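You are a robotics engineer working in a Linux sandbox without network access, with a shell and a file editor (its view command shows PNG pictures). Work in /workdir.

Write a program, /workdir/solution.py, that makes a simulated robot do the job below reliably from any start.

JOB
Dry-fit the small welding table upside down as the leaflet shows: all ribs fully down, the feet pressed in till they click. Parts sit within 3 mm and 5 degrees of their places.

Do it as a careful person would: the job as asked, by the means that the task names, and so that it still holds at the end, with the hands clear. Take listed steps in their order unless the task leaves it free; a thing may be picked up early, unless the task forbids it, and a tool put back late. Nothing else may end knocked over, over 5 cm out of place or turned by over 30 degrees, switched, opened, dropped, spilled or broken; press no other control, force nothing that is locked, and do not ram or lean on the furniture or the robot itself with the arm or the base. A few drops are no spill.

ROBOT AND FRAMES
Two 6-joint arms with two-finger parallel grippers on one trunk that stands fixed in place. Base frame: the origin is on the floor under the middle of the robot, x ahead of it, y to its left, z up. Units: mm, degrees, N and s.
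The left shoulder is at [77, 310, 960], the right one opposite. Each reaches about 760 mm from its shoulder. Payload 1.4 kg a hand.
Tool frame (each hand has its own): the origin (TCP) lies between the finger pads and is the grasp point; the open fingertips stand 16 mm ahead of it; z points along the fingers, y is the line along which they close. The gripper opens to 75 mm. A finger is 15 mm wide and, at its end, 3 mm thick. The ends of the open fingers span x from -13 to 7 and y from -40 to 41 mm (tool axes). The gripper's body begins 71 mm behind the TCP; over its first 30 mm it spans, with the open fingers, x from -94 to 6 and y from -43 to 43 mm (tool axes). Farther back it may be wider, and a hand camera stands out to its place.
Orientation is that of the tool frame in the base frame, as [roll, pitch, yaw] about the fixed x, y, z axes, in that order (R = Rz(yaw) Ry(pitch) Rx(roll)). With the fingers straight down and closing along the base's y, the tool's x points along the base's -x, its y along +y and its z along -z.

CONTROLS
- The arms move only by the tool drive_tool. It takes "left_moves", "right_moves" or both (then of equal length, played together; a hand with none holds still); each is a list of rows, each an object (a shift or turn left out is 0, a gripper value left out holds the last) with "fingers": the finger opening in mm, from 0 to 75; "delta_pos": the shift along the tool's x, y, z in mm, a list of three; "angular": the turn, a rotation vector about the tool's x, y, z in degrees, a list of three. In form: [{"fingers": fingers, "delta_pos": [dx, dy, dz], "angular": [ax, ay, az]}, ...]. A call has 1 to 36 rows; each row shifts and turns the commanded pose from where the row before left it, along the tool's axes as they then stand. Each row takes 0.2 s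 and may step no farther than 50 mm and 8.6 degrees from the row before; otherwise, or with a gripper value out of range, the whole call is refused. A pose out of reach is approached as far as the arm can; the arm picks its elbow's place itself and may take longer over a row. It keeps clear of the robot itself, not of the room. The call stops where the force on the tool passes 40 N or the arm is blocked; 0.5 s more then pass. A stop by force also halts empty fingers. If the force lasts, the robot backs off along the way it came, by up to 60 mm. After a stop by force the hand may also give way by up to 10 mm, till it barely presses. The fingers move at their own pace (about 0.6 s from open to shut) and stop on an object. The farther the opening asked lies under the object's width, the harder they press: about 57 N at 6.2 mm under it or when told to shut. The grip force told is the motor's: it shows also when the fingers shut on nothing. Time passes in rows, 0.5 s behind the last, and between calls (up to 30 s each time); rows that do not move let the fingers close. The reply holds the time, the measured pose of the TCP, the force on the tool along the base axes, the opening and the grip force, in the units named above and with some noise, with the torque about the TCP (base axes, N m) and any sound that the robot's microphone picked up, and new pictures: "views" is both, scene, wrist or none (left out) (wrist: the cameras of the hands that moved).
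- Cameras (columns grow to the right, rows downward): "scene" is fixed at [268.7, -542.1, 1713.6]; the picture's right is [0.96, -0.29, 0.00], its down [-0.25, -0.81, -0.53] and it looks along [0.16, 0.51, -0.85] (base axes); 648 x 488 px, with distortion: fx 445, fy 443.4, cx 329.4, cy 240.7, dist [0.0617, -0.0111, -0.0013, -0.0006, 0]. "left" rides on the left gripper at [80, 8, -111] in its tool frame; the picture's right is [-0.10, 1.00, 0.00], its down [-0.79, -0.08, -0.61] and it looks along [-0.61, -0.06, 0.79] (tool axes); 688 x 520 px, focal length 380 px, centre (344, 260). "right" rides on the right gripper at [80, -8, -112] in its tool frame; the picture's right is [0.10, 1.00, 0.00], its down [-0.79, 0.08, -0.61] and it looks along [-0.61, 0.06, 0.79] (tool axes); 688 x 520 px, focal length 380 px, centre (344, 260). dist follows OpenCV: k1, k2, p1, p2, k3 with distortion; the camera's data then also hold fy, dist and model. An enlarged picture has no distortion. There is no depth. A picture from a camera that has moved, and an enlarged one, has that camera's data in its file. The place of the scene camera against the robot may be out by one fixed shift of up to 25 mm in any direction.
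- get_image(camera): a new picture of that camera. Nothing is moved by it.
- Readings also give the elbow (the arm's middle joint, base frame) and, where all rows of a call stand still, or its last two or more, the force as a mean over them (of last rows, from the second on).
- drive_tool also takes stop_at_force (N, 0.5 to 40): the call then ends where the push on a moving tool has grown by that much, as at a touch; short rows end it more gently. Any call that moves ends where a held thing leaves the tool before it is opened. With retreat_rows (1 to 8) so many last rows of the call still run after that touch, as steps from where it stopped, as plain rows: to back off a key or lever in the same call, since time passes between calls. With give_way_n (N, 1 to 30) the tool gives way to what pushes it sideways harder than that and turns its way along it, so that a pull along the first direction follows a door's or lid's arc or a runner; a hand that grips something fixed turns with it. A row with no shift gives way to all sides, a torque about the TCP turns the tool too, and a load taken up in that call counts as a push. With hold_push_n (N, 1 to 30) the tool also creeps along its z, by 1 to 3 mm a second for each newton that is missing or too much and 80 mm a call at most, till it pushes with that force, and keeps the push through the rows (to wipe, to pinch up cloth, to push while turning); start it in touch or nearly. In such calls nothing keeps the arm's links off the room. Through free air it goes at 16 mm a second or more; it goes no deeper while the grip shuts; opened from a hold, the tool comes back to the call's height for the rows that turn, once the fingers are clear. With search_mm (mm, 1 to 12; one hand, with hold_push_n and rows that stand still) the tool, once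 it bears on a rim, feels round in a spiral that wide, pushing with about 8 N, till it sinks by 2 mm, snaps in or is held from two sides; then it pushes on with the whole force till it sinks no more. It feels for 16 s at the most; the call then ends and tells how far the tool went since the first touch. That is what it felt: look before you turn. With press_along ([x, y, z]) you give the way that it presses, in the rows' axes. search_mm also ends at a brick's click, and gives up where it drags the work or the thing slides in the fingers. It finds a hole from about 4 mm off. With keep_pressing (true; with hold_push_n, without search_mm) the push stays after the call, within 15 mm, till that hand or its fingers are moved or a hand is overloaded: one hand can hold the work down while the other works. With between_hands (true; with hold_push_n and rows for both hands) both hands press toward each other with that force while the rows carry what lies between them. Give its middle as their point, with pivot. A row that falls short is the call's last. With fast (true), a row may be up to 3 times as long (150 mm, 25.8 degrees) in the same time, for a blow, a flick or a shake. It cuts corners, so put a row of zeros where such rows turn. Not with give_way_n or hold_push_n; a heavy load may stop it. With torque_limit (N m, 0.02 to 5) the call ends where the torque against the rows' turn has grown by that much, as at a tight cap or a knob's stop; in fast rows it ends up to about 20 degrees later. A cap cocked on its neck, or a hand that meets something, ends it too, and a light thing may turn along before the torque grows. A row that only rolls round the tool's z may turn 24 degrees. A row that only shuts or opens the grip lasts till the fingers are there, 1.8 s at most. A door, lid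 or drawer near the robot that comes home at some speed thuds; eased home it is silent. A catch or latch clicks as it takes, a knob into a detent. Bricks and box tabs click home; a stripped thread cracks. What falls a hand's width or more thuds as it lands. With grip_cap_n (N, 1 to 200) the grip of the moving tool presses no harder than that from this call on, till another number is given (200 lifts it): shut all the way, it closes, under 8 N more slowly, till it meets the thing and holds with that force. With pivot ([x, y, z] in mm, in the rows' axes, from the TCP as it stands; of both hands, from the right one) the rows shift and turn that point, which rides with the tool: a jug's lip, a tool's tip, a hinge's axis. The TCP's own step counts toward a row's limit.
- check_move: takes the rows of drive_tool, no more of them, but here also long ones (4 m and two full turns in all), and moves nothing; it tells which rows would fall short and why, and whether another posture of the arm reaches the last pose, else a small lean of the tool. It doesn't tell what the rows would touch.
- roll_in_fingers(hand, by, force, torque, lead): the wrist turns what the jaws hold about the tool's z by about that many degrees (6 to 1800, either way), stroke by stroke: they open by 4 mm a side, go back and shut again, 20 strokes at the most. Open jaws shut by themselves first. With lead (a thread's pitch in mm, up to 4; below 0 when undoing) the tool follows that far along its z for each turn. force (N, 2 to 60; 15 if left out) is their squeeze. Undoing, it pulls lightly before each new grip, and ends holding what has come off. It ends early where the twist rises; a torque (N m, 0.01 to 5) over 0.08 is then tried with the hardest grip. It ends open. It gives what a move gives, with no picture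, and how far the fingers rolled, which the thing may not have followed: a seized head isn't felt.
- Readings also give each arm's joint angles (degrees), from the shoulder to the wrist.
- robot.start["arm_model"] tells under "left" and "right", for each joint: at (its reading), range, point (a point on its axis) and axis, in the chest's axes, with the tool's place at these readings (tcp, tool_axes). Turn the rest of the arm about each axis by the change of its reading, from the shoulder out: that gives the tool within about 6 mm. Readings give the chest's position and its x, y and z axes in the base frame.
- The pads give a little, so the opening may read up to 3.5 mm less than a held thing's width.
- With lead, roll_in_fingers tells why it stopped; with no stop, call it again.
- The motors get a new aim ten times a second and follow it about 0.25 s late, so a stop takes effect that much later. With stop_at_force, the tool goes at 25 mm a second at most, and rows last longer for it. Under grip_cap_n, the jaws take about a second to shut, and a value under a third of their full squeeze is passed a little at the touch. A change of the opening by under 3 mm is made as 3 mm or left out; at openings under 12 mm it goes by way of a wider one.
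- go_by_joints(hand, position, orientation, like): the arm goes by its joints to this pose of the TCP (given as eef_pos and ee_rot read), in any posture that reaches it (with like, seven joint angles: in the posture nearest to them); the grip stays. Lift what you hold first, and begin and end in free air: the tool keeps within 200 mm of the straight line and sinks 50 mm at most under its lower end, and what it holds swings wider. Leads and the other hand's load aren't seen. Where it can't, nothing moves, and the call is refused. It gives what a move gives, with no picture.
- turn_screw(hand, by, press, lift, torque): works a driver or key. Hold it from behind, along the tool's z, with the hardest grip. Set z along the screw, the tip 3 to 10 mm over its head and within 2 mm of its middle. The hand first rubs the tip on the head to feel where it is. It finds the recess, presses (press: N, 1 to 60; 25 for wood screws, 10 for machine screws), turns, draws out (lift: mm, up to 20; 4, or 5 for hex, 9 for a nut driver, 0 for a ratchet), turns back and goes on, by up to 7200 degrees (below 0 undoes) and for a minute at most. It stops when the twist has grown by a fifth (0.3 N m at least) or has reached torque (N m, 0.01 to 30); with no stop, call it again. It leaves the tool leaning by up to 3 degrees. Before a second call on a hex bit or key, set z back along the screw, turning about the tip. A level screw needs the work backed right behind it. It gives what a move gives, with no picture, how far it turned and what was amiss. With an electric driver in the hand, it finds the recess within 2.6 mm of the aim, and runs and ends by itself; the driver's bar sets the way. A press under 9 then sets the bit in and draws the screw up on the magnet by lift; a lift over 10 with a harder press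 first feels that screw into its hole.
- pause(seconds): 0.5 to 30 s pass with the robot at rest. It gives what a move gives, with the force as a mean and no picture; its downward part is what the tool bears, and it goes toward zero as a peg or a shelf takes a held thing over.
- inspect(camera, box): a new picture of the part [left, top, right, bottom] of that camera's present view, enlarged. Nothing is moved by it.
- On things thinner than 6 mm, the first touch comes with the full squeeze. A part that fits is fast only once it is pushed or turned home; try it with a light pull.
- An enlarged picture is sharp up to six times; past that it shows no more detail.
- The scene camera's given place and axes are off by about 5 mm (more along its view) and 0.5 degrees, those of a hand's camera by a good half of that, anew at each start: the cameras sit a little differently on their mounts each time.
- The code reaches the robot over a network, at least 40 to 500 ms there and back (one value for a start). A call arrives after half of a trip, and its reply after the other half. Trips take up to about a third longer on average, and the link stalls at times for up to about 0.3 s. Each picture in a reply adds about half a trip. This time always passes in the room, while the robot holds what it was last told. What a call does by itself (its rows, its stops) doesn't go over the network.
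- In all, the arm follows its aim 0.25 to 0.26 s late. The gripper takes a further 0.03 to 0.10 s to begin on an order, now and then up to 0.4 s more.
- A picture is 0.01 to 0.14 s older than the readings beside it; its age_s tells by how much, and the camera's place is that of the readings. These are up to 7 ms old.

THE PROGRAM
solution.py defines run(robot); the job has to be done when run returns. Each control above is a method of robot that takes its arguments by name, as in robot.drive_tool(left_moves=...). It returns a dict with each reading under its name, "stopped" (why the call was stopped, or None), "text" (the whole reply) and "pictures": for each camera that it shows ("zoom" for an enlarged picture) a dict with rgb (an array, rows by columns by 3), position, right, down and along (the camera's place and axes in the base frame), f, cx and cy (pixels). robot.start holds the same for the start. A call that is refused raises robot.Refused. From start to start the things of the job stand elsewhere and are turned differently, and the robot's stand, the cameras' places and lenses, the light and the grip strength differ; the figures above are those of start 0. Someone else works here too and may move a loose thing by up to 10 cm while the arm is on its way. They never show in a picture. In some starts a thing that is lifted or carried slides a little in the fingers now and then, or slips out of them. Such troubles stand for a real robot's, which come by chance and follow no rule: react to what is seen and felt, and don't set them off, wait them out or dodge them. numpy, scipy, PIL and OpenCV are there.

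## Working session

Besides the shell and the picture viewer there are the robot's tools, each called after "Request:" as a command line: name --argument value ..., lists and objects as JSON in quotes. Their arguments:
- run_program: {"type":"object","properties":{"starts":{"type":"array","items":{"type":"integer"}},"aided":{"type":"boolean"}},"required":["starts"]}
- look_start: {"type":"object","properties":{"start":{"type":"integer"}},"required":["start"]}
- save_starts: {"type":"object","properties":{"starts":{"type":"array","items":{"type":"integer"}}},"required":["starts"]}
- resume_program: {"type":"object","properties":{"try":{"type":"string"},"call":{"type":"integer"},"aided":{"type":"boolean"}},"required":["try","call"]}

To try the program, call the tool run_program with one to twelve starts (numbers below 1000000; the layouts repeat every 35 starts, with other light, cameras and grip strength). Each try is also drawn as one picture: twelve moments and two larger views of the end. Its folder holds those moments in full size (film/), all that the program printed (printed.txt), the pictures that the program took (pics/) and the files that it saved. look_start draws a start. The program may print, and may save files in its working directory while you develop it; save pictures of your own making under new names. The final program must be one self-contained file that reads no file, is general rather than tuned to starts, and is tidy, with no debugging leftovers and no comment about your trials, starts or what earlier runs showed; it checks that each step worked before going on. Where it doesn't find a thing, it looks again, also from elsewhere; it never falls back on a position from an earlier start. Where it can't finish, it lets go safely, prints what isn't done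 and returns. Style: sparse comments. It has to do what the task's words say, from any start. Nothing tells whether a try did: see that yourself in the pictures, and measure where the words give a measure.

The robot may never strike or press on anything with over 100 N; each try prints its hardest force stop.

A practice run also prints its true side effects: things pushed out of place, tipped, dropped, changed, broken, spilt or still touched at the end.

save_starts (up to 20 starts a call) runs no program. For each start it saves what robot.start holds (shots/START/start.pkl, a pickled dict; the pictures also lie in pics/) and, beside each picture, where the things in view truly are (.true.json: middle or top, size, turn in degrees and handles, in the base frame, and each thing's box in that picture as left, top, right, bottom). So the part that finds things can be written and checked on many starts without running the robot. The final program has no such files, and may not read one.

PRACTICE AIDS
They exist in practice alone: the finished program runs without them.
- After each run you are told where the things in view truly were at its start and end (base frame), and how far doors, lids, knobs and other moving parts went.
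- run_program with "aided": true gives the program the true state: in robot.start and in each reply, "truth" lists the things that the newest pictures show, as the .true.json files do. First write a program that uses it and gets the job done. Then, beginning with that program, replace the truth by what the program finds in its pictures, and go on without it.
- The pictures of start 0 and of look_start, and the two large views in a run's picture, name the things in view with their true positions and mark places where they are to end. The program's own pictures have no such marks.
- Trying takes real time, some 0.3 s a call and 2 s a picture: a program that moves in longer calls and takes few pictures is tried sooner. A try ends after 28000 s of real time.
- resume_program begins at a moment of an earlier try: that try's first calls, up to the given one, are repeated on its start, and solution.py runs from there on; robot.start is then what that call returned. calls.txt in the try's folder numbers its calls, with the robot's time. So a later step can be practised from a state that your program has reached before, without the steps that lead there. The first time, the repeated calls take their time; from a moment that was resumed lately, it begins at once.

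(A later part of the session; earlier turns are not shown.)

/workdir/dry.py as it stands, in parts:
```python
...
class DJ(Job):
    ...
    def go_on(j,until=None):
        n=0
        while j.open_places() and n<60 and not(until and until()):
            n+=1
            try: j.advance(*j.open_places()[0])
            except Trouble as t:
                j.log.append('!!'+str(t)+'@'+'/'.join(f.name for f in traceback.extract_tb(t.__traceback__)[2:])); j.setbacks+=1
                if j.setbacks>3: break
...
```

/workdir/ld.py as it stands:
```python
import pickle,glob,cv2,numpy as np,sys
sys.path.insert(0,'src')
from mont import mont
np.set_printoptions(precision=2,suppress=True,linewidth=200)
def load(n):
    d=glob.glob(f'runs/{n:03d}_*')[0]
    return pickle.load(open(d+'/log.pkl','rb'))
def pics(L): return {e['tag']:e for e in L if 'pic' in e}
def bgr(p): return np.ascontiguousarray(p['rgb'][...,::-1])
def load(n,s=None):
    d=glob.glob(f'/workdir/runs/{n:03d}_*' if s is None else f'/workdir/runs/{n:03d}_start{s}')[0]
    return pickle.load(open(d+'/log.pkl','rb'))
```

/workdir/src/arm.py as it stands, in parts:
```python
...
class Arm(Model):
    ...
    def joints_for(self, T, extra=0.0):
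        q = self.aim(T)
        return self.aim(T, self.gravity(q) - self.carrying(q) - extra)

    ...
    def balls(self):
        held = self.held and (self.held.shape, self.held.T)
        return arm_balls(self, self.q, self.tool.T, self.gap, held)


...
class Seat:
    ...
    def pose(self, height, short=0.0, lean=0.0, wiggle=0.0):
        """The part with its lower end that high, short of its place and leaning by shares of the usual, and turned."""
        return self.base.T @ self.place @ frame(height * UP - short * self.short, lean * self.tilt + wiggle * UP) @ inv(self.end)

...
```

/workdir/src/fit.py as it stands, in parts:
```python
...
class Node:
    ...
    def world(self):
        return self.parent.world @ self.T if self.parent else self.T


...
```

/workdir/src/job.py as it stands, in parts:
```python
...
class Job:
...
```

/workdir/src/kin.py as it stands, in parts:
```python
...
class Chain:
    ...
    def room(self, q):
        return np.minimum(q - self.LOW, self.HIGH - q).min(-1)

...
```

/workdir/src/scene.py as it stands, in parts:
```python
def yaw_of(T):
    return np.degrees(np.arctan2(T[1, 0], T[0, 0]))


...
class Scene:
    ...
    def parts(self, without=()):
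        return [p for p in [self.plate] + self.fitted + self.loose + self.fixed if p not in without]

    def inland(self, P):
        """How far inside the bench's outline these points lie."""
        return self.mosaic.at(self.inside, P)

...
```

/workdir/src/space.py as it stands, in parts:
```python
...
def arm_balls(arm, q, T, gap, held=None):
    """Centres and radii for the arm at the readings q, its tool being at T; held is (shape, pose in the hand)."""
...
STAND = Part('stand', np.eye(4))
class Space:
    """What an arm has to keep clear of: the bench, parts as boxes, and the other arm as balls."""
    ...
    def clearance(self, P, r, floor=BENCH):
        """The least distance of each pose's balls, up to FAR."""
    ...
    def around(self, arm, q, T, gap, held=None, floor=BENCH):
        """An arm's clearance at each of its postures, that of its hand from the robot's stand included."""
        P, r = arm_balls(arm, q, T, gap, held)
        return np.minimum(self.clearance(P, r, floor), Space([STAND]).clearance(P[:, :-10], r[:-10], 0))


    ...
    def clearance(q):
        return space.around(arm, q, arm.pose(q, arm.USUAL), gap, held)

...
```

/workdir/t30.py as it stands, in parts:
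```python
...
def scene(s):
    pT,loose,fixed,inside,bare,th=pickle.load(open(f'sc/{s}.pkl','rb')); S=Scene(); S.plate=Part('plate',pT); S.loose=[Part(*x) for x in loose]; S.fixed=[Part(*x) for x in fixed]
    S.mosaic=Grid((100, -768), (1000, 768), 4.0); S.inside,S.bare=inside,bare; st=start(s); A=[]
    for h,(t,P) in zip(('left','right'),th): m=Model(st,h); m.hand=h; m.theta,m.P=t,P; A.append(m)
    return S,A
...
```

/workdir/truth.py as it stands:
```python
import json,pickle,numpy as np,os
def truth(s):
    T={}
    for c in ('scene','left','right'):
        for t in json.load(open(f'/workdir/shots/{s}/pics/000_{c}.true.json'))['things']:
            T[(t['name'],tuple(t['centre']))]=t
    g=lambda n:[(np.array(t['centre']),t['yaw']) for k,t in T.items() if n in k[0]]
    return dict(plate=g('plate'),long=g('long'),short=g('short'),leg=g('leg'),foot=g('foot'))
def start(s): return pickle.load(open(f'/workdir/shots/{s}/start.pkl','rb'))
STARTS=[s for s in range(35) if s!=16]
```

```bash
cd /workdir && cat src/arm.py src/scene.py
```

```text
class Trouble(Exception):
    pass


class Jammed(Trouble):
    """A part does not go home, though all is where it should be."""


class Lost(Trouble):
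    """A part has left the fingers, or is not where it was."""


class Arm(Model):
    STIFFNESS = np.array([75, 75, 75, 10, 10, 10.0])
    FRICTION = np.array([0.3, 0.8, 0.6, 0.5, 0.4, 0.4])
    SHAKE = FRICTION * (1, 1, -1, 1, 1, 1)

    def __init__(self, robot, hand):
        super().__init__(robot.start, hand)
        self.robot, self.hand, self.side = robot, hand, 1 if hand == 'left' else -1
        self.mount = inv(read_pose(robot.start, hand)) @ camera_pose(robot.start['pictures'][hand])
        self.tool, self.held, self.load, self.clicked, self.partner = Node(np.eye(4)), None, 0.0, False, None
        self.q, self.slack, self.effort = self.solve(read_pose(robot.start, hand)), *np.zeros((2, 6))
        self.read(robot.start)
        self.sync()

    def read(self, reply, shaken=False):
        q = self.solve(read_pose(reply, self.hand))
        self.slack, self.q = np.clip(self.slack + (q - self.q) / 0.3, -1, 1) * (not shaken), q
        self.gap = reply[self.hand + '_finger_gap']
        self.clicked |= 'snap' in reply['text'] or 'click' in reply['text']
        self.expect(self.tool, q, self.gravity(q) - self.effort, self.slack)

    def sync(self):
        """Sets the commanded pose to the measured one, after a call that did not run to its end."""
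        q = np.clip(self.q + self.spring(self.carrying(self.q)), self.LOW + 1, self.HIGH - 1)
        for lift in (0, 4, 12):
            T = shifted(self.fk(q), (0, 0, lift))
            position, angles = T[:3, 3].round(1), Rot.from_matrix(T[:3, :3]).as_euler('xyz', degrees=True).round(1)
            try:
                reply = self.robot.go_by_joints(hand=self.hand, position=position.tolist(), orientation=angles.tolist())
            except self.robot.Refused:
                continue
            self.command = frame(position, Rot.from_euler('xyz', angles, degrees=True).as_rotvec(degrees=True))
            break
        else:
            self.command, reply = self.fk(self.q), self.robot.pause(seconds=0.5)
        self.effort = self.carrying(self.q)
        self.read(reply)

    def exerting(self, q, point, force, twist=0.0):
        """The joint torques (N m) that exert a force at a point of the tool frame, and a torque about the vertical."""
        J = self.jacobian(q, apply(self.fk(q), point))
        force = np.asarray(force, float) @ self.ends(self.theta)[0][:3, :3]
        return (J[..., :3] * force[..., None, :]).sum(-1) / 1000 + J[..., 5] * twist

    def carrying(self, q):
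        middle = apply(self.held.T, self.held.shape.hull.mean(0)) if self.held else np.zeros(3)
        return self.exerting(q, middle, (0, 0, self.load))

    def spring(self, effort):
        return np.degrees(effort / self.STIFFNESS)

    def joints_for(self, T, extra=0.0):
        q = self.aim(T)
        return self.aim(T, self.gravity(q) - self.carrying(q) - extra)

    def rows_to(self, q):
        """Rows from the commanded pose to these joints. The robot rounds each row; what is lost goes into the next."""
        D = inv(self.command) @ self.fk(q)
        count = 1 + int(max(np.linalg.norm(D[:3, 3]) / 42, np.linalg.norm(rotv(D)) / 7.5))
        for T in self.fk(np.linspace(self.solve(self.command), q, count + 1)[1:]):
            step = twist(inv(self.command) @ T)
            shift, turn = step[:3].round(1), step[3:].round(2)
            self.command = self.command @ frame(shift, turn)
            yield {'delta_pos': shift.tolist(), 'angular': turn.tolist()}

    def play(self, qs, extra=0.0, fingers=None, nudge=0.0, shaken=False):
        """Takes the arm through joint readings, one a row. The soft joints get a lead for the load and the extra torques."""
        efforts = self.carrying(qs) + extra
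        rows = [row for q in np.clip(qs + self.spring(efforts) + nudge, self.LOW + 0.5, self.HIGH - 0.5) for row in self.rows_to(q)]
        if fingers is not None:
            rows[0]['fingers'] = fingers
        self.effort = efforts[-1]
        return all(self.drive(rows[i:i + 36], shaken) for i in range(0, len(rows), 36))

    def drive(self, rows, shaken=False, **options):
        """Tells whether the rows ran to their end. A stop sets both arms' commanded poses back."""
        reply = self.robot.drive_tool(**{self.hand + '_moves': rows}, **options)
        self.read(reply, shaken)
        dropped = self.held if self.gap < 0.8 else None
        if dropped:
            self.held, self.load = None, 0.0
        short = reply['stopped'] or 'out of reach' in reply['text']
        if short or options:
            self.sync()
        if reply['stopped']:
            self.partner.sync()
        if dropped:
            raise Lost(dropped)
        return not short

    def glide(self, qs, extra=0.0, fingers=None, settle=False):
        """Plays a path with a lead for the joints' friction, or ends it in a fading shake that takes the friction out."""
        heading = np.diff(np.vstack([self.q, qs]), axis=0) * self.LEVER
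        nudge = 0.8 * self.FRICTION * np.tanh(heading / (0.05 * np.linalg.norm(heading, axis=1, keepdims=True) + 0.1))
        if settle:
            shake = np.r_[np.linspace(1.7, 0.3, 14) * (-1) ** np.arange(14), 0]
            qs, nudge = np.vstack([qs, np.tile(qs[-1], (15, 1))]), np.vstack([nudge, shake[:, None] * self.SHAKE])
        return self.play(qs, extra, fingers, nudge, settle)

    def line(self, T, step=6.0, **options):
        """Moves the tool straight to its true pose T."""
        d = twist(inv(self.tool.T) @ T)
        count = 1 + int(max(np.linalg.norm(d[:3]), 3 * np.linalg.norm(d[3:])) / step)
        return self.glide(self.joints_for(between(self.tool.T, T, np.linspace(0, 1, count + 1)[1:])), **options)

    def swing(self, T, fingers=None):
        """Moves by the joints, for use high over the bench."""
        return self.travel(np.linspace(self.q, self.joints_for(T), 30), np.full(30, 40.0), fingers)

    def bear(self, poses, point, forces, twist=0.0, shake=0.0):
        """Goes through tool poses while exerting forces at a point of the tool frame; shaking takes the joints' friction out."""
        extra = self.exerting(self.aim(poses), point, forces, twist)
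        shake = shake * (-1) ** np.arange(len(poses)) * np.minimum(np.arange(len(poses))[::-1] / 3, 1)
        return self.play(self.joints_for(poses, extra), extra, None, shake[:, None] * self.SHAKE, shake.any())

    def travel(self, qs, clearance, fingers=None, settle=False):
        """Follows a planned way, slowly at its ends and where it is narrow."""
        along = np.r_[0, np.cumsum(np.linalg.norm(np.diff(qs, axis=0) * self.LEVER, axis=1))]
        limit = np.clip(clearance * 1.3, 8, 34 if self.held else 46)
        limit[[0, -1]] = 6
        pace = np.sqrt((limit ** 2 + 16 * np.abs(along[:, None] - along)).min(1))
        rows = np.r_[0, np.cumsum(np.diff(along) * 2 / (pace[1:] + pace[:-1]))]
        at = np.linspace(0, rows[-1], 2 + int(rows[-1]))[1:]
        return self.glide(np.array([np.interp(at, rows, q) for q in qs.T]).T, fingers=fingers, settle=settle)

    def hold_still(self, T, point=(0, 0, 0), within=0.9):
        """Brings a point of the tool frame to rest where the pose T has it."""
        for attempt in range(3):
            self.line(T, settle=True)
            off = np.linalg.norm((apply(self.tool.T, point) - apply(T, point)) * (1, 1, 0.3))
            note('  still', apply(self.tool.T, point) - apply(T, point), (self.q - self.joints_for(T)) * 10)
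            if off < within:
                break
            if off > 2.5 and attempt == 1:
                note('RESYNC')
                self.sync()

    def bear_down(self, force):
        self.drive([{}] * 25, hold_push_n=force, press_along=(-self.tool.T[2, :3]).tolist())

    def grip(self, opening):
        for _ in range(4):
            if self.drive([{'fingers': opening}, {}]) and self.gap > opening - 4:
                break

    def picture(self):
        return self.robot.get_image(camera=self.hand)['pictures'][self.hand]

    def view(self, shot=None):
        """A new picture, tied to the hand, or the view of a shot (picture, readings, opening) with a pose of its own."""
        if shot:
            view = View(shot[0], self.expect(Node(np.eye(4)), *shot[1]), self.mount, shot[2])
        else:
            view = View(self.picture(), self.expect(self.tool, *self.tool.reading), self.mount, self.gap)
        view.arm = self
        return view

    def balls(self):
        held = self.held and (self.held.shape, self.held.T)
        return arm_balls(self, self.q, self.tool.T, self.gap, held)


def circling(count, force):
    """Level forces that go round in eight rows, swelling and fading."""
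    angle = np.arange(count) * np.pi / 4
    return np.c_[np.cos(angle), np.sin(angle), 0 * angle] * force * np.abs(np.sin(np.linspace(0, np.pi, count)))[:, None] ** 0.5


class Seat:
    """Leads a held part into its place on a base."""

    def __init__(self, arm, base, place):
        self.arm, self.base, self.way = arm, base, KINDS[arm.held.kind]
        self.end = frame(-self.way.height * UP)
        self.place = place @ self.end
        toward = np.sign(apply(inv(base.T @ place), arm.base))
        self.short, self.tilt = toward * self.way.short, np.cross(UP, toward * self.way.tilt)

    def pose(self, height, short=0.0, lean=0.0, wiggle=0.0):
        """The part with its lower end that high, short of its place and leaning by shares of the usual, and turned."""
        return self.base.T @ self.place @ frame(height * UP - short * self.short, lean * self.tilt + wiggle * UP) @ inv(self.end)

    def tool(self, *pose):
        return self.pose(*pose) @ inv(self.arm.held.T)

    def offset(self):
        """Where the part's lower end is against its place, and how it is turned."""
        return twist(inv(self.base.T @ self.place) @ self.arm.held.world @ self.end)

    def astray(self):
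        return np.linalg.norm(self.offset()[:2]) > 7

    def push(self, poses, forces, shake=1.0):
        tip = (self.arm.held.T @ self.end)[:3, 3]
        return self.arm.bear(np.array([self.tool(*pose) for pose in poses]), tip, forces @ self.pose(0)[:3, :3].T, 0, shake)

    def poise(self, within):
        self.arm.hold_still(self.tool(self.way.depth + 4, 1, 1), (self.arm.held.T @ self.end)[:3, 3], within)
        note('poised', self.offset())

    def land(self):
        self.arm.hold_still(self.tool(6), (self.arm.held.T @ self.end)[:3, 3], 2)
        self.push([(z,) for z in (4, 2, 0, -1, -2, -2, -2, -2)], -np.outer([0, 0, 0, 0, 0.5, 1, 1.5, 1.5], UP), 0.8)
        note('set down', self.offset())

    def enter(self):
        """A tilted part is set on the rim short of its place, pushed till its low edge meets the far side, and righted."""
        depth, short = self.way.depth, self.short
        if not short.any():
            self.push([(depth + z,) for z in (2, 1, 0, -1, -2, -3, -4, -6, -8, -10, -10)], np.zeros(3), 0.7)
            note('landed', self.offset())
            return
        self.push([(depth + z, 1, 1) for z in (3, 2, 1, 0, -1, -1, -1, -1, -1)], -np.outer([0] * 5 + [0.5, 1.5, 2.5, 3], UP), 0.7)
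        note('landed', self.offset())
        side = np.sign(short)
        self.push([(depth - 1, 0, 1, self.way.rib * np.sin(k * np.pi / 3)) for k in range(14)], np.outer(np.minimum(np.arange(1, 15) / 9, 1) * 2.6, side) - 3 * UP)
        note('pushed', self.offset())
        top = min(self.offset()[2], depth - 2)
        self.push([(max(top - 3 * k, 0), 0, 1 - k) for k in np.minimum(np.arange(13) / 6, 1)], np.outer(np.maximum(np.linspace(2.6, -1.3, 13), 0), side) - 2.5 * UP)
        note('upright', self.offset())

    def lower(self, enough):
        """Lets the part down, and works it round where it sticks."""
        height, stuck = self.offset()[2], 0
        while height > enough and stuck < 3 and not self.astray():
            if stuck:
                self.push([(max(height - 5, 0), 0, 0, np.sin(k * 1.2)) for k in range(17)], circling(17, 1.5 + stuck) - 3 * UP)
            else:
                self.push([(max(height - 3 * k, -1),) for k in range(1, 6)], -3 * UP)
            before, height = height, self.offset()[2]
            stuck = stuck + 1 if before - height < 2 else 0
            note('lowered', self.offset())

    def back_out(self):
        height = self.offset()[2]
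        self.push([(z,) for z in np.linspace(height, self.way.depth + 4, 4 + max(int((self.way.depth - height) / 4), 0))], np.zeros(3))

    def press(self):
        """Presses harder and harder, till just past the click."""
        arm, force = self.arm, 2
        for force in range(6, 27, 4):
            last = arm.clicked
            going = self.push([(0,)] * 4, -force * UP, 0)
            note('press', force, self.offset(), arm.clicked)
            if last or not going:
                break
        if going:
            self.push([(0,)] * 5, -np.outer(np.linspace(force, 0, 5), UP), 0)
        if not arm.clicked:
            arm.bear_down(30)
        return arm.clicked


def yaw_of(T):
    return np.degrees(np.arctan2(T[1, 0], T[0, 0]))


def agreement(sets, parts=None, least=0.2):
    share, count = np.array([e.match(parts, least) for e in sets]).T
    return share @ count / max(count.sum(), 1e-6), count.sum()


def showing(views, parts, screens, most):
    """The views that show most of these parts."""
    seen = [Edges(v, parts, screens).weight.sum() for v in views]
    return [views[i] for i in np.argsort(seen)[::-1][:most] if seen[i] > 3]


def surprise(node):
    d = twist(inv(node.T0) @ node.T)
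    return d @ np.linalg.solve(node.cov, d)


def overlap(a, b):
    """How deep two parts' bounding boxes lie in each other."""
    def depth(p, q):
        P = apply(inv(q.world) @ p.world, np.vstack([hull_balls(p.shape)[:, :3], p.shape.hull.mean(0)]))
        return np.minimum(P - q.shape.hull[0], q.shape.hull[1] - P).min(1).max() + 2.5
    return max(depth(a, b), depth(b, a))


class Scene:
    def __init__(self):
        self.plate = None
        self.fitted, self.loose, self.lost, self.fixed = [], [], [], []

    def parts(self, without=()):
        return [p for p in [self.plate] + self.fitted + self.loose + self.fixed if p not in without]

    def inland(self, P):
        """How far inside the bench's outline these points lie."""
        return self.mosaic.at(self.inside, P)

    def on_plate(self, part):
        return (np.abs(apply(inv(self.plate.T), part.middle)[:2]) < (150, 100)).all()

    def calibrate(self, views):
        """Finds the plate, and from its pictures each arm's errors."""
        arms = list(dict.fromkeys(v.arm for v in views))
        for T in Mosaic(views).plates():
            plate, before = Part('plate', T), [(a.theta, a.P, a.learnt_at) for a in arms]
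            if all(self.learn_from([v for v in views if v.arm is arm], plate) >= 2 for arm in arms):
                left, right = (arm.base + arm.theta[6:9] for arm in arms)
                drift = frame(w=(0, 0, np.degrees(np.arctan2(right[0] - left[0], left[1] - right[1]))))
                drift[:2, 3] = (left + right - apply(drift, arms[0].base + arms[1].base))[:2] / 2
                for arm in arms:
                    arm.rebase(inv(drift))
                self.plate = Part('plate', inv(drift) @ T)
                for view in views:
                    view.arm.expect(view.tool, *view.tool.reading)
                return True
            for arm, state in zip(arms, before):
                arm.theta, arm.P, arm.learnt_at = state
        return False

    def learn_from(self, views, plate):
        parts = [plate] + self.fitted

        def shown(view):
            view.arm.expect(view.tool, *view.tool.reading)
            return Edges(view, [plate], parts).weight.sum()

        used = []
        for view in 2 * sorted(views, key=shown, reverse=True):
            if view not in used and shown(view) >= 25:
                share, count = agreement(fit([view], parts, [view.tool]))
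                if (share > 0.7 and count > 25 if used else share > 0.8 and count > 80) and surprise(view.tool) < 30:
                    view.arm.learn(view.tool)
                    used.append(view)
        for view in views:
            shown(view)
        return len(used)

    def find_plate(self, views):
        """Finds the plate anew, with what is on it; it may have been moved."""
        plate, before = self.plate, self.plate.T
        yaws = yaw_of(before) + np.arange(-45, 46, 1.5)
        found = guesses(Grid(before[:2, 3] - 320, before[:2, 3] + 320, 2.0), views, 'plate', frame((0, 0, before[2, 3])), yaws, 4)
        rated = []
        for T in [before] + [T for _, T in found]:
            plate.expect(T, spread(3, 3, 0.01, 0.002, 0.002, 1.5))
            rated.append((self.confirm(plate, views, self.fitted), plate.T))
        share, T = max(rated, key=lambda r: r[0])
        note('find plate', np.array([r[0] for r in rated]) * 10, twist(inv(before) @ T))
        plate.T = T if share > 0.6 else before
        return share > 0.6

    def confirm(self, part, views, others, most=4):
        """Fits a part to the views that show it best; gives the share of its edges that they bear out."""
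        parts = [part] + [p for p in others if p.parent is part]
        views = showing(views, parts, others + [part], most)
        return agreement(fit(views, parts, [part], others + [part]))[0] if views else 0.0

    def furnish(self, views):
        mosaic = Mosaic(views)
        self.mosaic, (self.inside, self.bare) = mosaic, mosaic.bench()
        leaflet = Part('leaflet', mosaic.leaflet(), spread(12, 25, 12, 1.5, 2, 2))
        self.confirm(leaflet, views, [])
        self.fixed = [leaflet]

    def gather(self, views, kind):
        """Looks for those parts of a kind that have not been seen yet."""
        way, solid = KINDS[kind], [p for p in self.parts() if 'rack' not in p.kind]
        missing = way.count - sum(p.kind == kind for p in solid + self.lost)
        found, rated = [], []
        for score, T in guesses(BENCH_GRID, views, kind, *way.rests[0], 2 * missing + 6) if missing else ():
            part = Part(kind, T, way.doubt(T, 2))
            if score > way.least and all(overlap(part, p) < 3 for p in solid + [p for _, p in found]):
                found.append((score, part))
        for score, part in found:
            share = self.confirm(part, views, solid + [p for _, p in found[:missing] if p is not part])
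            if share > 0.55:
                rated.append((score * min(share, 0.72) ** 2, part))
        for _, part in sorted(rated, key=lambda r: -r[0]):
            if missing and all(overlap(part, p) < 3 for p in self.loose):
                self.loose.append(part)
                missing -= 1
        note('gather', kind, missing, np.array(sorted((r[0] * 100 for r in rated), reverse=True)))

    def lose(self, part):
        self.loose = [p for p in self.loose if p is not part]
        part.T, part.parent, part.searches = part.world, None, 0
        self.lost.append(part)

    def review(self, views):
        """Fits the loose parts to these views; one that they should show but do not counts as lost."""
        for part in list(self.loose):
            T, others = part.T, self.parts([part])
            if sum(Edges(v, [part], others + [part]).weight.sum() for v in views) > 100:
                part.expect(T, KINDS[part.kind].doubt(T, 1.5))
                share = self.confirm(part, views, others, 6)
                note('review', part.kind, share, twist(inv(T) @ part.T))
                if share < 0.68:
                    part.T = T
                if share < 0.45:
                    self.lose(part)

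    def seek(self, views, lost, near):
        """Looks for a lost part, upright anywhere in view or any way up close to the pose near."""
        known, shape, rng = self.parts(), lost.shape, np.random.default_rng(0)
        fresh = {view: unexplained(view, known) for view in views}
        middle, size = frame(shape.hull.mean(0)), np.ptp(shape.hull, axis=0)
        swing = np.array([np.degrees(5 / np.delete(size, i).max()) for i in range(3)])
        space = Space([p for p in known if p.kind not in ('leaflet', 'long', 'cross') or p.parent], exact=True)

        def rated(T):
            """How much more of the pictures a pose explains, and the share and number of its edges."""
            part = Part(lost.kind, T, pivoting(middle, spread(2.5, 2.5, 2.5, *swing)))
            best = showing(views, [part], known + [part], 6) if len(views) > 6 else views
            sets, gain = fit(best or views[:1], [part], [part], known + [part]), 0
            for edges in sets:
                new = fresh[edges.view][tuple(edges.uv[:, ::-1].astype(int).T)]
                gain += edges.weight @ np.minimum(2.2 * edges.support() - 1.1, new)
            sunk = space.clearance(apply(part.T, shape.pieces[:, :3])[:, None], np.zeros(1), BENCH - 2) < -1
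            return gain - 10 * sunk.sum(), *agreement(sets), part.T

        starts = tumbled(showing(views, [Part('plate', near)], [], 6) or views, known, lost.kind, near, 40)
        starts += [T for rest in KINDS[lost.kind].rests for _, T in guesses(BENCH_GRID, views, lost.kind, *rest, 10)]
        found = [rated(T) for T in starts]
        flips = [frame(w=90 * n * axis) for axis in np.eye(3) for n in ((1, 2, 3) if lost.kind == 'foot' else (2,))]
        for _ in range(3):
            for *_, T in sorted(found, key=lambda f: -f[0])[:3]:
                moves = flips + [frame(rng.normal(size=3) * 4, rng.normal(size=3) * swing * 2) for _ in range(6)]
                found += [rated(T @ middle @ move @ inv(middle)) for move in moves]
        gain, share, count, T = max(found, key=lambda f: f[0])
        note('SEEK', lost.kind, gain, share, count, apply(T, middle[:3, 3]), np.degrees(np.arccos(T[2, 2])))
        if share > 0.64 and (gain > 30 or count > 450):
            lost.T = T @ middle @ FLIP @ inv(middle) if lost.kind == 'leg' and T[2, 2] < 0 else T
            self.lost.remove(lost)
            self.loose.append(lost)
        return lost in self.loose

    def add_racks(self):
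        for kind in ('long', 'cross'):
            ribs = np.array([p.T for p in self.loose if p.kind == kind])
            if not len(ribs) or any(p.kind == kind + ' rack' for p in self.fixed):
                continue
            yaw = np.median([yaw_of(T) for T in ribs])
            self.fixed.append(Part(kind + ' rack', frame((*ribs[:, :2, 3].mean(0), BENCH), (0, 0, yaw))))
```

```bash
cd /workdir && cat dry.py src/tail.py src/model.py
```

```text
from dev import *
import dev,sys,traceback
from t30 import scene as load_scene
CONF={}
dev.CONF=CONF; dev.traceback=traceback; dev.checkpoint=lambda j:None
class FA(Arm):
    def __init__(s,m,st,job):
        s.__dict__.update(m.__dict__); s.side=1 if s.hand=='left' else -1; s.job=job
        s.mount=inv(read_pose(st,s.hand))@campose(st['pictures'][s.hand]); s.tool,s.held,s.load,s.clicked,s.gap=Node(np.eye(4)),None,0.,False,0
        s.sample=View(st['pictures'][s.hand],s.tool,s.mount,0); s.rows=0
        s.q=s.joints_for(Job.parking(s)); s.tool.T=s.pose(s.q)
    def play(s,qs,extra=0.,fingers=None,nudge=0.,shaken=False):
        if s.room(qs).min()<0: s.job.log.append('LIMIT%.0f'%s.room(qs).min())
        s.q=qs[-1]; s.tool.T=s.pose(s.q,s.gravity(s.q)-s.carrying(s.q)-(np.array(extra)[-1] if np.ndim(extra) else 0)); s.rows+=len(qs)
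        if fingers is not None: s.gap=fingers
        s.clicked=True; return True
    def sync(s): pass
    def grip(s,o): s.gap=o or s.job.width-.5
    def view(s,shot=None): return s.sample
class DJ(Job):
    def __init__(j,s,rng=None):
        j.scene,A=load_scene(s); st=start(s); j.log=[]
        if rng is not None:
            C=frame((*rng.normal(size=2)*5,0),(0,0,rng.normal()*1.))
            for p in j.scene.parts(): p.T=C@p.T
        j.arms=[FA(m,st,j) for m in A]; j.arms[0].partner,j.arms[1].partner=j.arms[::-1]
        j.busy,j.placed_at,j.setbacks=None,np.eye(4),0
    def spot(j,*a): pass
    def sight_plate(j,*a): return True
    sight=sight_held=lambda j,*a,**k:True
    def check(j,*a): pass
    def take(j,hop): j.width=hop.width; Job.take(j,hop)
    def pick(j,hop): j.log.append(hop.arm.hand[0]+('%.0f'%hop.cost if hop.final else '>' if hop.target is not None else 'R%.0f>'%hop.cost)); Job.pick(j,hop)
    def grip_plate(j,arm,grasp,gap): arm.line(j.scene.plate.T@grasp)
    def slide(j,arm,grasp,gap,target):
        j.log.append('slide%s%.0f'%((target-j.scene.plate.T)[:2,3].round(),rotv(inv(j.scene.plate.T)@target)[2])); Job.slide(j,arm,grasp,gap,target)
    def hand_over(j,g): r=Job.hand_over(j,g); j.log.append('H' if r else 'NOH'); return r
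    def lay_down(j,arm): j.log.append('LAY'); Job.lay_down(j,arm); p=j.scene.lost.pop(); j.scene.loose.append(p)
    def go_on(j,until=None):
        n=0
        while j.open_places() and n<60 and not(until and until()):
            n+=1
            try: j.advance(*j.open_places()[0])
            except Trouble as t:
                j.log.append('!!'+str(t)+'@'+'/'.join(f.name for f in traceback.extract_tb(t.__traceback__)[2:])); j.setbacks+=1
                if j.setbacks>3: break
dev.fit=lambda *a,**k:[]; dev.agreement=lambda *a,**k:(0,0)
if __name__=='__main__':
    for s in eval(sys.argv[1]):
        if s==16: continue
        t0=time.time(); j=DJ(s,np.random.default_rng(int(sys.argv[2])+s*100) if len(sys.argv)>2 else None); j.go_on()
        print(s,' '.join(j.log),'rows',sum(a.rows for a in j.arms),'%.0fs'%(time.time()-t0),flush=True)


import re, pickle, os, sys, time, traceback, types, json
np.set_printoptions(precision=2, suppress=True, linewidth=250)
cv2.setNumThreads(1)
CONF = json.load(open('/workdir/conf.json'))
_S = dict(calls=0, pic=0, time=0.0, log=None, events=[])


def _draw(v):
    im = cv2.convertScaleAbs(np.ascontiguousarray(v.rgb[..., ::-1]), alpha=1.4)
    cv2.drawContours(im, cv2.findContours((~v.clear).astype(np.uint8), cv2.RETR_LIST, cv2.CHAIN_APPROX_SIMPLE)[0], -1, (255, 128, 0), 1)
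    for e in v.drawn:
        for uv, a, g in zip(*e):
            cv2.line(im, tuple(np.round((uv - a * .2) * 16).astype(int)), tuple(np.round((uv + a * .2) * 16).astype(int)), (0, 255, 0) if g else (0, 0, 255), 1, cv2.LINE_AA, 4)
    return im


_view = View.__init__


def _init(v, *a):
    _view(v, *a); v.drawn, v.number = [], _S['pic']


View.__init__ = _init


def note(*a):
    if _S['log'] is None:
        _S['log'] = open('log.txt', 'w'); os.makedirs('ov', exist_ok=True)
    out = []
    for x in a:
        if isinstance(x, list) and x and isinstance(x[0], Edges):
            for e in x:
                if len(e.uv):
                    t = e.linear([])[0]
                    e.view.drawn.append((e.uv + e.normal * t[:, None], e.along, ((np.abs(e.peak - t[:, None]) < 1.2) & (e.strength > .2)).any(1)))
                cv2.imwrite('ov/%03d.jpg' % e.view.number, _draw(e.view)); out.append('#%d' % e.view.number)
        elif isinstance(x, (float, np.floating)): out.append('%.2f' % x)
        elif isinstance(x, np.ndarray): out.append('[' + ' '.join('%.1f' % y for y in x.ravel()) + ']')
        elif isinstance(x, tuple): out.append(' '.join('%.2f' % y for y in x))
        else: out.append(str(x))
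    _S['log'].write('%d %.0f ' % (_S['calls'], _S['time']) + ' '.join(out) + '\n'); _S['log'].flush()


class _Robot:
    def __init__(s, robot): s.r, s.start, s.Refused = robot, robot.start, robot.Refused

    def __getattr__(s, name):
        def call(**k):
            _S['calls'] += 1
            try: r = getattr(s.r, name)(**k)
            except s.Refused as e:
                note('REFUSED', name, str(e)[:200]); raise
            _S['time'] = r.get('time', _S['time']); _S['pic'] += len(r.get('pictures') or ())
            extra = [l for l in r['text'].split('\n') if not re.match(r'(left|right)_(eef|ee_|ft_|wrist|finger|joint|elbow|mean)|chest|time|(left|right) joints allow|stops so far|$', l)]
            if r.get('stopped') or (name not in ('get_image', 'inspect') and extra): note('REPLY', name, r.get('stopped'), '|'.join(extra)[:500])
            return r
        return call


class _P(pickle.Pickler):
    def persistent_id(s, o):
        if isinstance(o, _Robot): return 'robot'
        if isinstance(o, np.ndarray) and o.shape == (520, 688, 3): return 'x'
        if isinstance(o, type) and globals().get(o.__name__) is o and o.__module__ == __name__: return 'c' + o.__name__
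        if isinstance(o, Shape):
            for k, v in SHAPES.items():
                if v is o: return 's' + k


def checkpoint(job):
    os.makedirs('ck', exist_ok=True)
    with open('ck/%d.pkl' % _S['calls'], 'wb') as f: _P(f).dump((job, _S['calls'], _S['pic']))


def restore(path, robot=None):
    class U(pickle.Unpickler):
        def persistent_load(s, k): return robot if k == 'robot' else None if k == 'x' else globals()[k[1:]] if k[0] == 'c' else SHAPES[k[1:]]
    return U(open(path, 'rb')).load()


_run = run
_picture = Arm.picture


def _logged(a):
    p = _picture(a)
    _S['events'].append(dict(pic=_S['pic'], hand=a.hand, q=a.q, effort=a.effort, slack=a.slack, gap=a.gap, theta=a.theta, held=a.held and (a.held.kind, a.held.T)))
    pickle.dump(_S['events'], open('events.pkl', 'wb'))
    return p


Arm.picture = _logged


def run(robot):
    robot = _Robot(robot); t0 = time.process_time()
    try:
        if CONF.get('resume'):
            job, _S['calls'], _S['pic'] = min((restore('/workdir/runs/' + p + '.pkl', robot) for p in CONF['resume']), key=lambda r: sum(np.abs(a.fk(a.q)[:3, 3] - robot.start[a.hand + '_eef_pos']).sum() for a in r[0].arms))
            exec(CONF.get('exec', ''), globals(), locals())
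            if CONF.get('exp'): exec(open(CONF['exp']).read(), globals()); experiment(robot, job)
            else: job.assemble()
        elif CONF.get('exp'):
            exec(open(CONF['exp']).read(), globals()); experiment(robot)
        else:
            _run(robot)
    except Exception:
        note('CRASH', traceback.format_exc()); print(traceback.format_exc()[-60:])
    note('END cpu', time.process_time() - t0)


def finger_outline(gap):
    s, front = Shape([[(0, 0, 0), (0, 0, 0)]]), np.array([1.0, 0, 0])
    for side in (-1, 1):
        P = [np.array([8.0, side * (gap / 2 + y), z]) for y, z in ((0, 10.6), (1.6, 9.6), (6.3, -16.4), (21, -51.4))]
        for a, b in zip(P, P[1:]):
            s.edge(a, b, front, front, step=2.5)
    return s


def camera_pose(picture):
    return frame(picture['position'], rotv(np.c_[picture['right'], picture['down'], picture['along']]))


def true_mount(mount, shots):
    """The camera's place on the gripper, from the fingers' outline in some (picture, opening) pairs."""
    fingers = Node(np.eye(4), spread(3.5, 3, 3.5, 0.3, 0.3, 0.3))
    for picture, gap in shots:
        view, part = View(picture, Node(np.eye(4)), mount, gap), Part('fingers', np.eye(4), None, fingers, finger_outline(gap))
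        view.clear[:] = True
        before = fingers.T, fingers.post
        good = fit([view], [part], [fingers], [])[0].match()[0] > 0.7
        fingers.expect(*((fingers.T, fingers.post) if good else before))
    return inv(fingers.T) @ mount


class Model(Chain):
    """Where the tool truly is at given joint readings.

    Parameters: joint offsets (6), base pose (6), tool pose (6), sag per N m (4), half the backlash (3).
    """
    MEAN = np.array([0, 0.2, -0.15, 0.6, 0, 0, 0, 0, -2.6, 0, -0.8, 0, -0.7, 0, -0.5, 0, 0, 0, 0.03, 0.11, 0.54, 1.4, 0.13, 0.1, 0.05])
    SIGMA = np.array([1.2, 0.3, 0.3, 2, 2, 2.5, 20, 16, 1.5, 0.25, 0.3, 2, 0.6, 0.6, 0.8, 0.2, 0.2, 0.2, 0.03, 0.06, 0.25, 0.3, 0.04, 0.04, 0.04])
    DRIFT = np.array([0.08, 0.08, 0.08, 0.12, 0.12, 0.12] + [0] * 6 + [0.3] * 3 + [0] * 10)
    PLAY = spread(0.25, 0.25, 0.25, 0.06, 0.06, 0.06)
    USUAL = np.array([0, 8, 5.5, 0.3, 0, 0])

    def __init__(self, start, hand):
        super().__init__(start, hand)
        self.theta, self.P, self.learnt_at = self.MEAN.copy(), np.diag(self.SIGMA ** 2), None

    def gravity(self, q):
        """The joint torques (N m) of the arm's own weight."""
        J = self.joints(q)
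        weights = ((12, J[..., :2, :].mean(-2), 2), (10, J[..., 1:3, :].mean(-2), 3), (6, J[..., 2, :], 3),
                   (10, apply(self.fk(q), (-44, 0, -110)), 6))
        return sum(-w / 1000 * self.jacobian(q, p)[..., 2] * (np.arange(6) < n) for w, p, n in weights)

    def bend(self, theta, torque, slack):
        return theta[:6] + np.r_[0, theta[18:22], 0] * torque - np.r_[theta[22], 0, 0, 0, theta[23:]] * slack

    def ends(self, theta):
        return frame(self.base + theta[6:9], theta[9:12]) @ frame(-self.base), frame(theta[12:15], theta[15:18])

    def rebase(self, T):
        B = T @ self.ends(self.theta)[0]
        self.theta = np.r_[self.theta[:6], apply(B, self.base) - self.base, rotv(B), self.theta[12:]]

    def pose(self, q, torque=None, slack=0.0, theta=None):
        theta = self.theta if theta is None else theta
        B, E = self.ends(theta)
        return B @ self.fk(q + self.bend(theta, self.gravity(q) if torque is None else torque, slack)) @ E

    def aim(self, T, torque=USUAL, slack=0.0):
        """The joint readings at which the tool is truly at T."""
        B, E = self.ends(self.theta)
        return self.solve(inv(B) @ T @ inv(E)) - self.bend(self.theta, torque, slack)

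    def loosened(self, q):
        moved = 0.0 if self.learnt_at is None else min(0.15 + np.linalg.norm(q - self.learnt_at) / 40, 1.0)
        return self.P + np.diag(self.DRIFT ** 2) * moved

    def expect(self, node, q, torque, slack):
        T = self.pose(q, torque, slack)
        H = np.array([twist(inv(T) @ self.pose(q, torque, slack, self.theta + d / 100)) for d in np.eye(len(self.theta))]).T * 100
        node.expect(T, H @ self.loosened(q) @ H.T + self.PLAY)
        node.reading, node.H = (q, torque, slack), H
        return node

    def learn(self, node):
        """Carries what a fit found for a node made by expect over to the parameters."""
        q = node.reading[0]
        P = self.loosened(q)
        K = P @ node.H.T @ np.linalg.inv(node.cov)
        self.theta = self.theta + K @ twist(inv(node.T0) @ node.T)
        self.P, self.learnt_at = P - K @ (node.cov - node.post) @ K.T, q
```

```bash
cd /workdir && echo '{}' > conf.json && cat dev.py | head -60; cat t30.py | head -30; cat > t47.py <<'E'
from dry import *
import dry
s=int(sys.argv[1])
j=DJ(s)
orig=Job.reach
def reach(self,arm,T,fingers=None,settle=False):
    r=orig(self,arm,T,fingers,settle)
    if not r:
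        held = arm.held and (arm.held.shape, arm.held.T)
        q=arm.joints_for(T)
        for nm,qq in (('start',arm.q),('goal',q)):
            P,rr=arm_balls(arm,qq[None],arm.pose(qq[None],arm.USUAL),max(arm.gap,fingers or 0),held)
            cs=[(round(float(Space([p]).clearance(P,rr,0)[0]),1),p.kind,p.T[:3,3].round()) for p in self.scene.parts()+[STAND]]
            print(nm,arm.hand,T[:3,3].round(),'room',arm.room(qq).round(1),'partner',Space([],arm.partner.balls()).clearance(P,rr,0),'stand',Space([STAND]).clearance(P[:,:-10],rr[:-10],0),sorted(cs,key=lambda c:c[0])[:3])
    return r
Job.reach=reach
j.go_on(until=lambda:j.setbacks>0)
print(j.log)
for p in j.scene.parts(): print(p.kind,p.world[:3,3].round(),round(yaw_of(p.world)))
E
python t47.py 6; python t47.py 12
```

```text
import os
os.environ['OMP_NUM_THREADS']='1'; os.environ['OPENBLAS_NUM_THREADS']='1'
from ld import *
from truth import *
import time
for _f in [x for x in ('kin','shapes','fit','model','find','space','scene','plan','arm','job') if os.path.exists(f'/workdir/src/{x}.py')]: exec(compile(open(f'/workdir/src/{_f}.py').read(),_f,'exec'))
def campose(p):
    C=np.eye(4); C[:3,:3]=rotm(rotv(np.c_[p['right'],p['down'],p['along']])); C[:3,3]=p['position']; return C
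def draw(v,sets=None,k=1.0,gain=1.5,mask=True):
    im=cv2.convertScaleAbs(np.ascontiguousarray(v.rgb[...,::-1]),alpha=gain)
    if mask: 
        cs,_=cv2.findContours((~v.clear).astype(np.uint8),cv2.RETR_LIST,cv2.CHAIN_APPROX_SIMPLE); cv2.drawContours(im,cs,-1,(255,128,0),1)
    if k!=1: im=cv2.resize(im,None,fx=k,fy=k,interpolation=cv2.INTER_CUBIC)
    for e in sets or []:
        if e.view is not v or not len(e.uv): continue
        t=e.linear([])[0]; good=((np.abs(e.peak-t[:,None])<1.2)&(e.strength>.2)).any(1)
        for uv,a,n,tt,g in zip(e.uv,e.along,e.normal,t,good):
            p=(uv+n*tt+.5)*k-.5
            cv2.line(im,tuple(np.round((p-a*k*.25)*16).astype(int)),tuple(np.round((p+a*k*.25)*16).astype(int)),(0,255,0) if g else (0,0,255),1,cv2.LINE_AA,4)
    return im
def mkview(e,cov=None,tool=None):
    T=read_pose(e['r'],e['h']); 
    return View(e['pic'],tool or Node(T,spread(6,6,6,2.5,2.5,2.5) if cov is None else cov),inv(T)@campose(e['pic']),e['r'][e['h']+'_finger_gap'])
def resid(sets,kind,key,minpx=1.0,within=3.5):
    D={}
    for e in sets:
        if not len(e.uv): continue
        e.search(9,4); t=e.linear([])[0]; off=e.peak-t[:,None]; like=e.strength*np.exp(-.5*(off/within)**2); k=like.argmax(1); off=off[np.arange(len(k)),k]
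        for i in range(len(k)):
            p=e.parts[e.owner[i]]
            if p.kind!=kind or like[i,k[i]]<.3: continue
            S=p.shape.pieces; row=S[np.abs(S[:,:3]-e.local[i]).sum(1).argmin()]
            for n in (row[6:9],row[9:12]):
                kk=key(row[:3],n)
                if kk is None: continue
                a=e.view.project(apply(p.world,[row[:3],row[:3]+n*.1])); g=(a[1]-a[0])@e.normal[i]*10
                if abs(g)>minpx: D.setdefault(kk,[]).append(off[i]/g)
    for k in sorted(D):
        if len(D[k])>2: print(k,'%.2f sd %.2f n %d'%(np.median(D[k]),np.std(D[k]),len(D[k])),end=' | ')
    print()
def survey(s): return [e for e in load(12 if s<12 else 13 if s<25 else 14,s) if 'pic' in e]
def note(*a): NOTES.append(a)
NOTES=[]
from dev import *
def scene(s):
    pT,loose,fixed,inside,bare,th=pickle.load(open(f'sc/{s}.pkl','rb')); S=Scene(); S.plate=Part('plate',pT); S.loose=[Part(*x) for x in loose]; S.fixed=[Part(*x) for x in fixed]
    S.mosaic=Grid((100, -768), (1000, 768), 4.0); S.inside,S.bare=inside,bare; st=start(s); A=[]
    for h,(t,P) in zip(('left','right'),th): m=Model(st,h); m.hand=h; m.theta,m.P=t,P; A.append(m)
    return S,A
if __name__=='__main__':
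  for s in [int(a) for a in sys.argv[1:]] or STARTS:
    S,A=scene(s); t0=time.time(); plan=plan_slide(S,A); t1=time.time(); out=f'{s}: {np.round(NOTES[-1][1:])} '
    if plan:
        B=in_the_way(S,plan[3]); out+=f"{plan[0].hand[0]} {np.round(plan[3][:2,3]-S.plate.T[:2,3])} {rotv(inv(S.plate.T)@plan[3])[2]:.0f} {[p.kind for p in B]} "; S.plate.T=plan[3]
        for p in B: p.T=shifted(p.T,(0,0,0))
    for name,slots in STEPS:
        way=KINDS[name]; out+='| '
        for i in sorted(slots,key=lambda i:-(S.plate.T@way.places[i])[0,3]):
            while True:
                hop=next_hop(S,A,[p for p in S.loose if p.kind==name],S.plate.T@way.places[i])
                if hop is None: out+='XX '; break
                out+=hop.arm.hand[0]
                if hop.final: S.loose.remove(hop.part); S.fitted.append(Part(name,way.places[i],parent=S.plate)); out+='%.0f '%hop.cost; break
                hop.part.T=hop.target
    print(out,'%.0f+%.0fs'%(t1-t0,time.time()-t1),flush=True)
start left [368. 380. 874.] room 52.2 partner [40.] stand [40.] [(-96.5, 'stand', array([0., 0., 0.])), (40.0, 'plate', array([561., -11., 746.])), (40.0, 'long', array([549., 267., 798.]))]
goal left [368. 380. 874.] room 53.2 partner [40.] stand [40.] [(-107.0, 'stand', array([0., 0., 0.])), (40.0, 'plate', array([561., -11., 746.])), (40.0, 'long', array([549., 267., 798.]))]
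start left [368. 380. 874.] room 52.2 partner [40.] stand [40.] [(-96.5, 'stand', array([0., 0., 0.])), (40.0, 'plate', array([561., -11., 746.])), (40.0, 'long', array([549., 267., 798.]))]
goal left [368. 380. 874.] room 53.2 partner [40.] stand [40.] [(-107.0, 'stand', array([0., 0., 0.])), (40.0, 'plate', array([561., -11., 746.])), (40.0, 'long', array([549., 267., 798.]))]
['l>', '!!no free way@bring_plate/set_down/go']
plate [561. -11. 746.] 84
long [549. 267. 798.] -4
long [547. 232. 798.] -4
long [552. 303. 797.] -4
long [544. 196. 798.] -4
cross [ 545. -389.  791.] 1
cross [ 543. -353.  792.] 1
cross [ 540. -245.  793.] 1
cross [ 539. -209.  792.] 1
cross [ 506. -318.  792.] 1
cross [ 541. -281.  792.] 1
leg [539. 359. 861.] 35
leg [515. 546. 861.] 66
leg [791. 215. 861.] 28
foot [ 408. -338.  764.] 53
foot [ 404. -172.  765.] 26
foot [ 490. -497.  764.] 32
foot [ 407. -475.  764.] 73
leaflet [816. -24. 745.] -3
long rack [548. 249. 740.] -4
cross rack [ 536. -299.  740.] 1
start left [277.  -4. 816.] room 49.3 partner [40.] stand [40.] [(-107.0, 'stand', array([0., 0., 0.])), (20.0, 'long rack', array([455., 294., 740.])), (40.0, 'plate', array([362.,  -7., 746.]))]
goal left [277.  -4. 816.] room 51.6 partner [40.] stand [40.] [(-89.4, 'stand', array([0., 0., 0.])), (29.6, 'plate', array([362.,  -7., 746.])), (30.2, 'long', array([-0., 49., 44.]))]
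start left [277.  -4. 816.] room 49.3 partner [40.] stand [40.] [(-107.0, 'stand', array([0., 0., 0.])), (20.0, 'long rack', array([455., 294., 740.])), (40.0, 'plate', array([362.,  -7., 746.]))]
goal left [277.  -4. 816.] room 51.6 partner [40.] stand [40.] [(-89.4, 'stand', array([0., 0., 0.])), (29.6, 'plate', array([362.,  -7., 746.])), (30.2, 'long', array([-0., 49., 44.]))]
['r>', 'slide[-160.  -30.]0', 'l5', 'l4', 'l3', 'l3', '!!no free way@insert/go']
plate [362.  -7. 746.] 89
long [447.  -8. 790.] -91
long [411.  -8. 790.] -91
long [313.  -6. 790.] -91
cross [ 579. -308.  792.] 6
cross [ 587. -379.  794.] 6
cross [ 584. -343.  793.] 6
cross [ 591. -415.  793.] 6
cross [ 575. -272.  792.] 6
cross [ 571. -236.  793.] 6
leg [552. 430. 859.] 29
leg [417. 420. 860.] 27
leg [651. 405. 860.] 52
leg [336. 460. 861.] 55
foot [ 355. -475.  763.] 53
foot [ 683. -134.  764.] 24
foot [ 386. -335.  765.] 53
foot [ 370. -260.  762.] 0
leaflet [752.  22. 748.] 8
long rack [455. 294. 740.] 4
cross rack [ 581. -325.  740.] 6
```

```bash
cd /workdir && cat > t48.py <<'E'
from dry import *
import dry
s=int(sys.argv[1])
j=DJ(s)
orig=Job.reach
def reach(self,arm,T,fingers=None,settle=False):
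    r=orig(self,arm,T,fingers,settle)
    if not r:
        held = arm.held and (arm.held.shape, arm.held.T)
        q=arm.joints_for(T)
        print(arm.q.round(),q.round(), arm.pose(arm.q)[:3,3].round(), arm.LOW, arm.HIGH)
        qs=np.linspace(arm.q,q,15)
        sp=Space(self.scene.parts(), arm.partner.balls())
        print(sp.around(arm,qs,arm.pose(qs,arm.USUAL),arm.gap,held).round(), self.scene.inland(arm.pose(qs)[:,:3,3]))
        raise SystemExit
    return r
Job.reach=reach
j.go_on(until=lambda:j.setbacks>0)
E
python t48.py 6; python t48.py 12; grep -n "def at" -A12 src/find.py; grep -n "def bench" -A25 src/find.py
```

```text
[-31.  23. 103.  36.   1.   5.] [ 16.   7. 122.  33.   4.  13.] [395.  91. 869.] [-140.  -88.   22.  -88.  -88. -118.] [140. 118. 175.  88.  88. 118.]
[20. 21. 22. 23.  2. -4. -5. -4. -4. -4. -3. -2. 16. 25. 25.] [76.   83.94 84.   88.   92.   92.   92.   88.   84.79 80.   72.   68.   60.   52.   40.  ]
[ 4. 34. 95. 39. -1.  3.] [-58.  31. 102.  36.   5.  35.] [450. 349. 827.] [-140.  -88.   22.  -88.  -88. -118.] [140. 118. 175.  88.  88. 118.]
[20. 20. 19. 18. 18. 17. 10. -4. -2. -4. -5. -5. -4. -5. 30.] [180.   184.   180.   175.15 168.   160.   152.   140.   124.   107.15  88.    68.    48.    24.    -4.  ]
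14:    def at(self, values, xy):
15-        i = np.clip(np.round(self.index(xy)).astype(int), 0, np.array(self.size) - 1)
16-        return values[i[..., 0], i[..., 1]]
17-
18-    def rectify(self, view, z):
19-        """The view's log colours on the level z, and how well it sees each cell."""
20-        P = apply(inv(view.camera), np.dstack([self.xy, np.full(self.size, z)])).astype(np.float32)
21-        uv = view.pixels(P).astype(np.float32)
22-        distance = np.linalg.norm(P, axis=-1)
23-        seen = cv2.erode((view.shows(uv) & (P[..., 2] > 40)).astype(np.uint8), np.ones((5, 5), np.uint8))
24-        slope = (view.camera[2, 3] - z) / distance
25-        weight = seen * (slope > 0.3) * slope * np.minimum(300 / distance, 1) ** 2
26-        return cv2.remap(view.log, uv, None, cv2.INTER_LINEAR), weight.astype(np.float32)
93:    def bench(self):
94-        """How far inside the bench's outline each cell lies, and which cells show bare bench."""
95-        bare = cv2.morphologyEx((self.seen & (self.grey < 0.4)).astype(np.uint8), cv2.MORPH_OPEN, np.ones((5, 5), np.uint8))
96-        outlines = cv2.findContours(bare, cv2.RETR_EXTERNAL, cv2.CHAIN_APPROX_SIMPLE)[0]
97-        largest = max(map(cv2.contourArea, outlines))
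98-        hull = cv2.convexHull(np.vstack([c for c in outlines if cv2.contourArea(c) > 0.2 * largest]))
99-        top = cv2.fillConvexPoly(np.zeros_like(bare), hull, 1)
100-        inside, outside = (cv2.distanceTransform(m, cv2.DIST_L2, 5) for m in (top, 1 - top))
101-        return (inside - outside) * self.step, bare > 0
102-
103-
104-def unexplained(view, parts):
105-    """Where in a view no edge of these parts lies."""
106-    edges, mask = Edges(view, parts, parts), np.ones(view.clear.shape, np.float32)
107-    for uv, along in zip(edges.uv, edges.along):
108-        cv2.line(mask, (uv - along / 2).round().astype(int), (uv + along / 2).round().astype(int), 0, 4)
109-    return mask
110-
111-
112-def doubled_edges(colours, faint, across=(1, 0)):
113-    """Edges as complex numbers with twice their normals' angles; all but faint ones have about the same size."""
114-    g = cv2.Sobel(colours, cv2.CV_32F, *across) + 1j * cv2.Sobel(colours, cv2.CV_32F, *across[::-1])
115-    g = (g ** 2).mean(-1) + 2 * ((g - g.mean(-1, keepdims=True)) ** 2).mean(-1)
116-    size = np.abs(g)
117-    return g / (0.6 * cv2.dilate(size, np.ones((3, 3))) + 0.4 * size + faint)
118-
```

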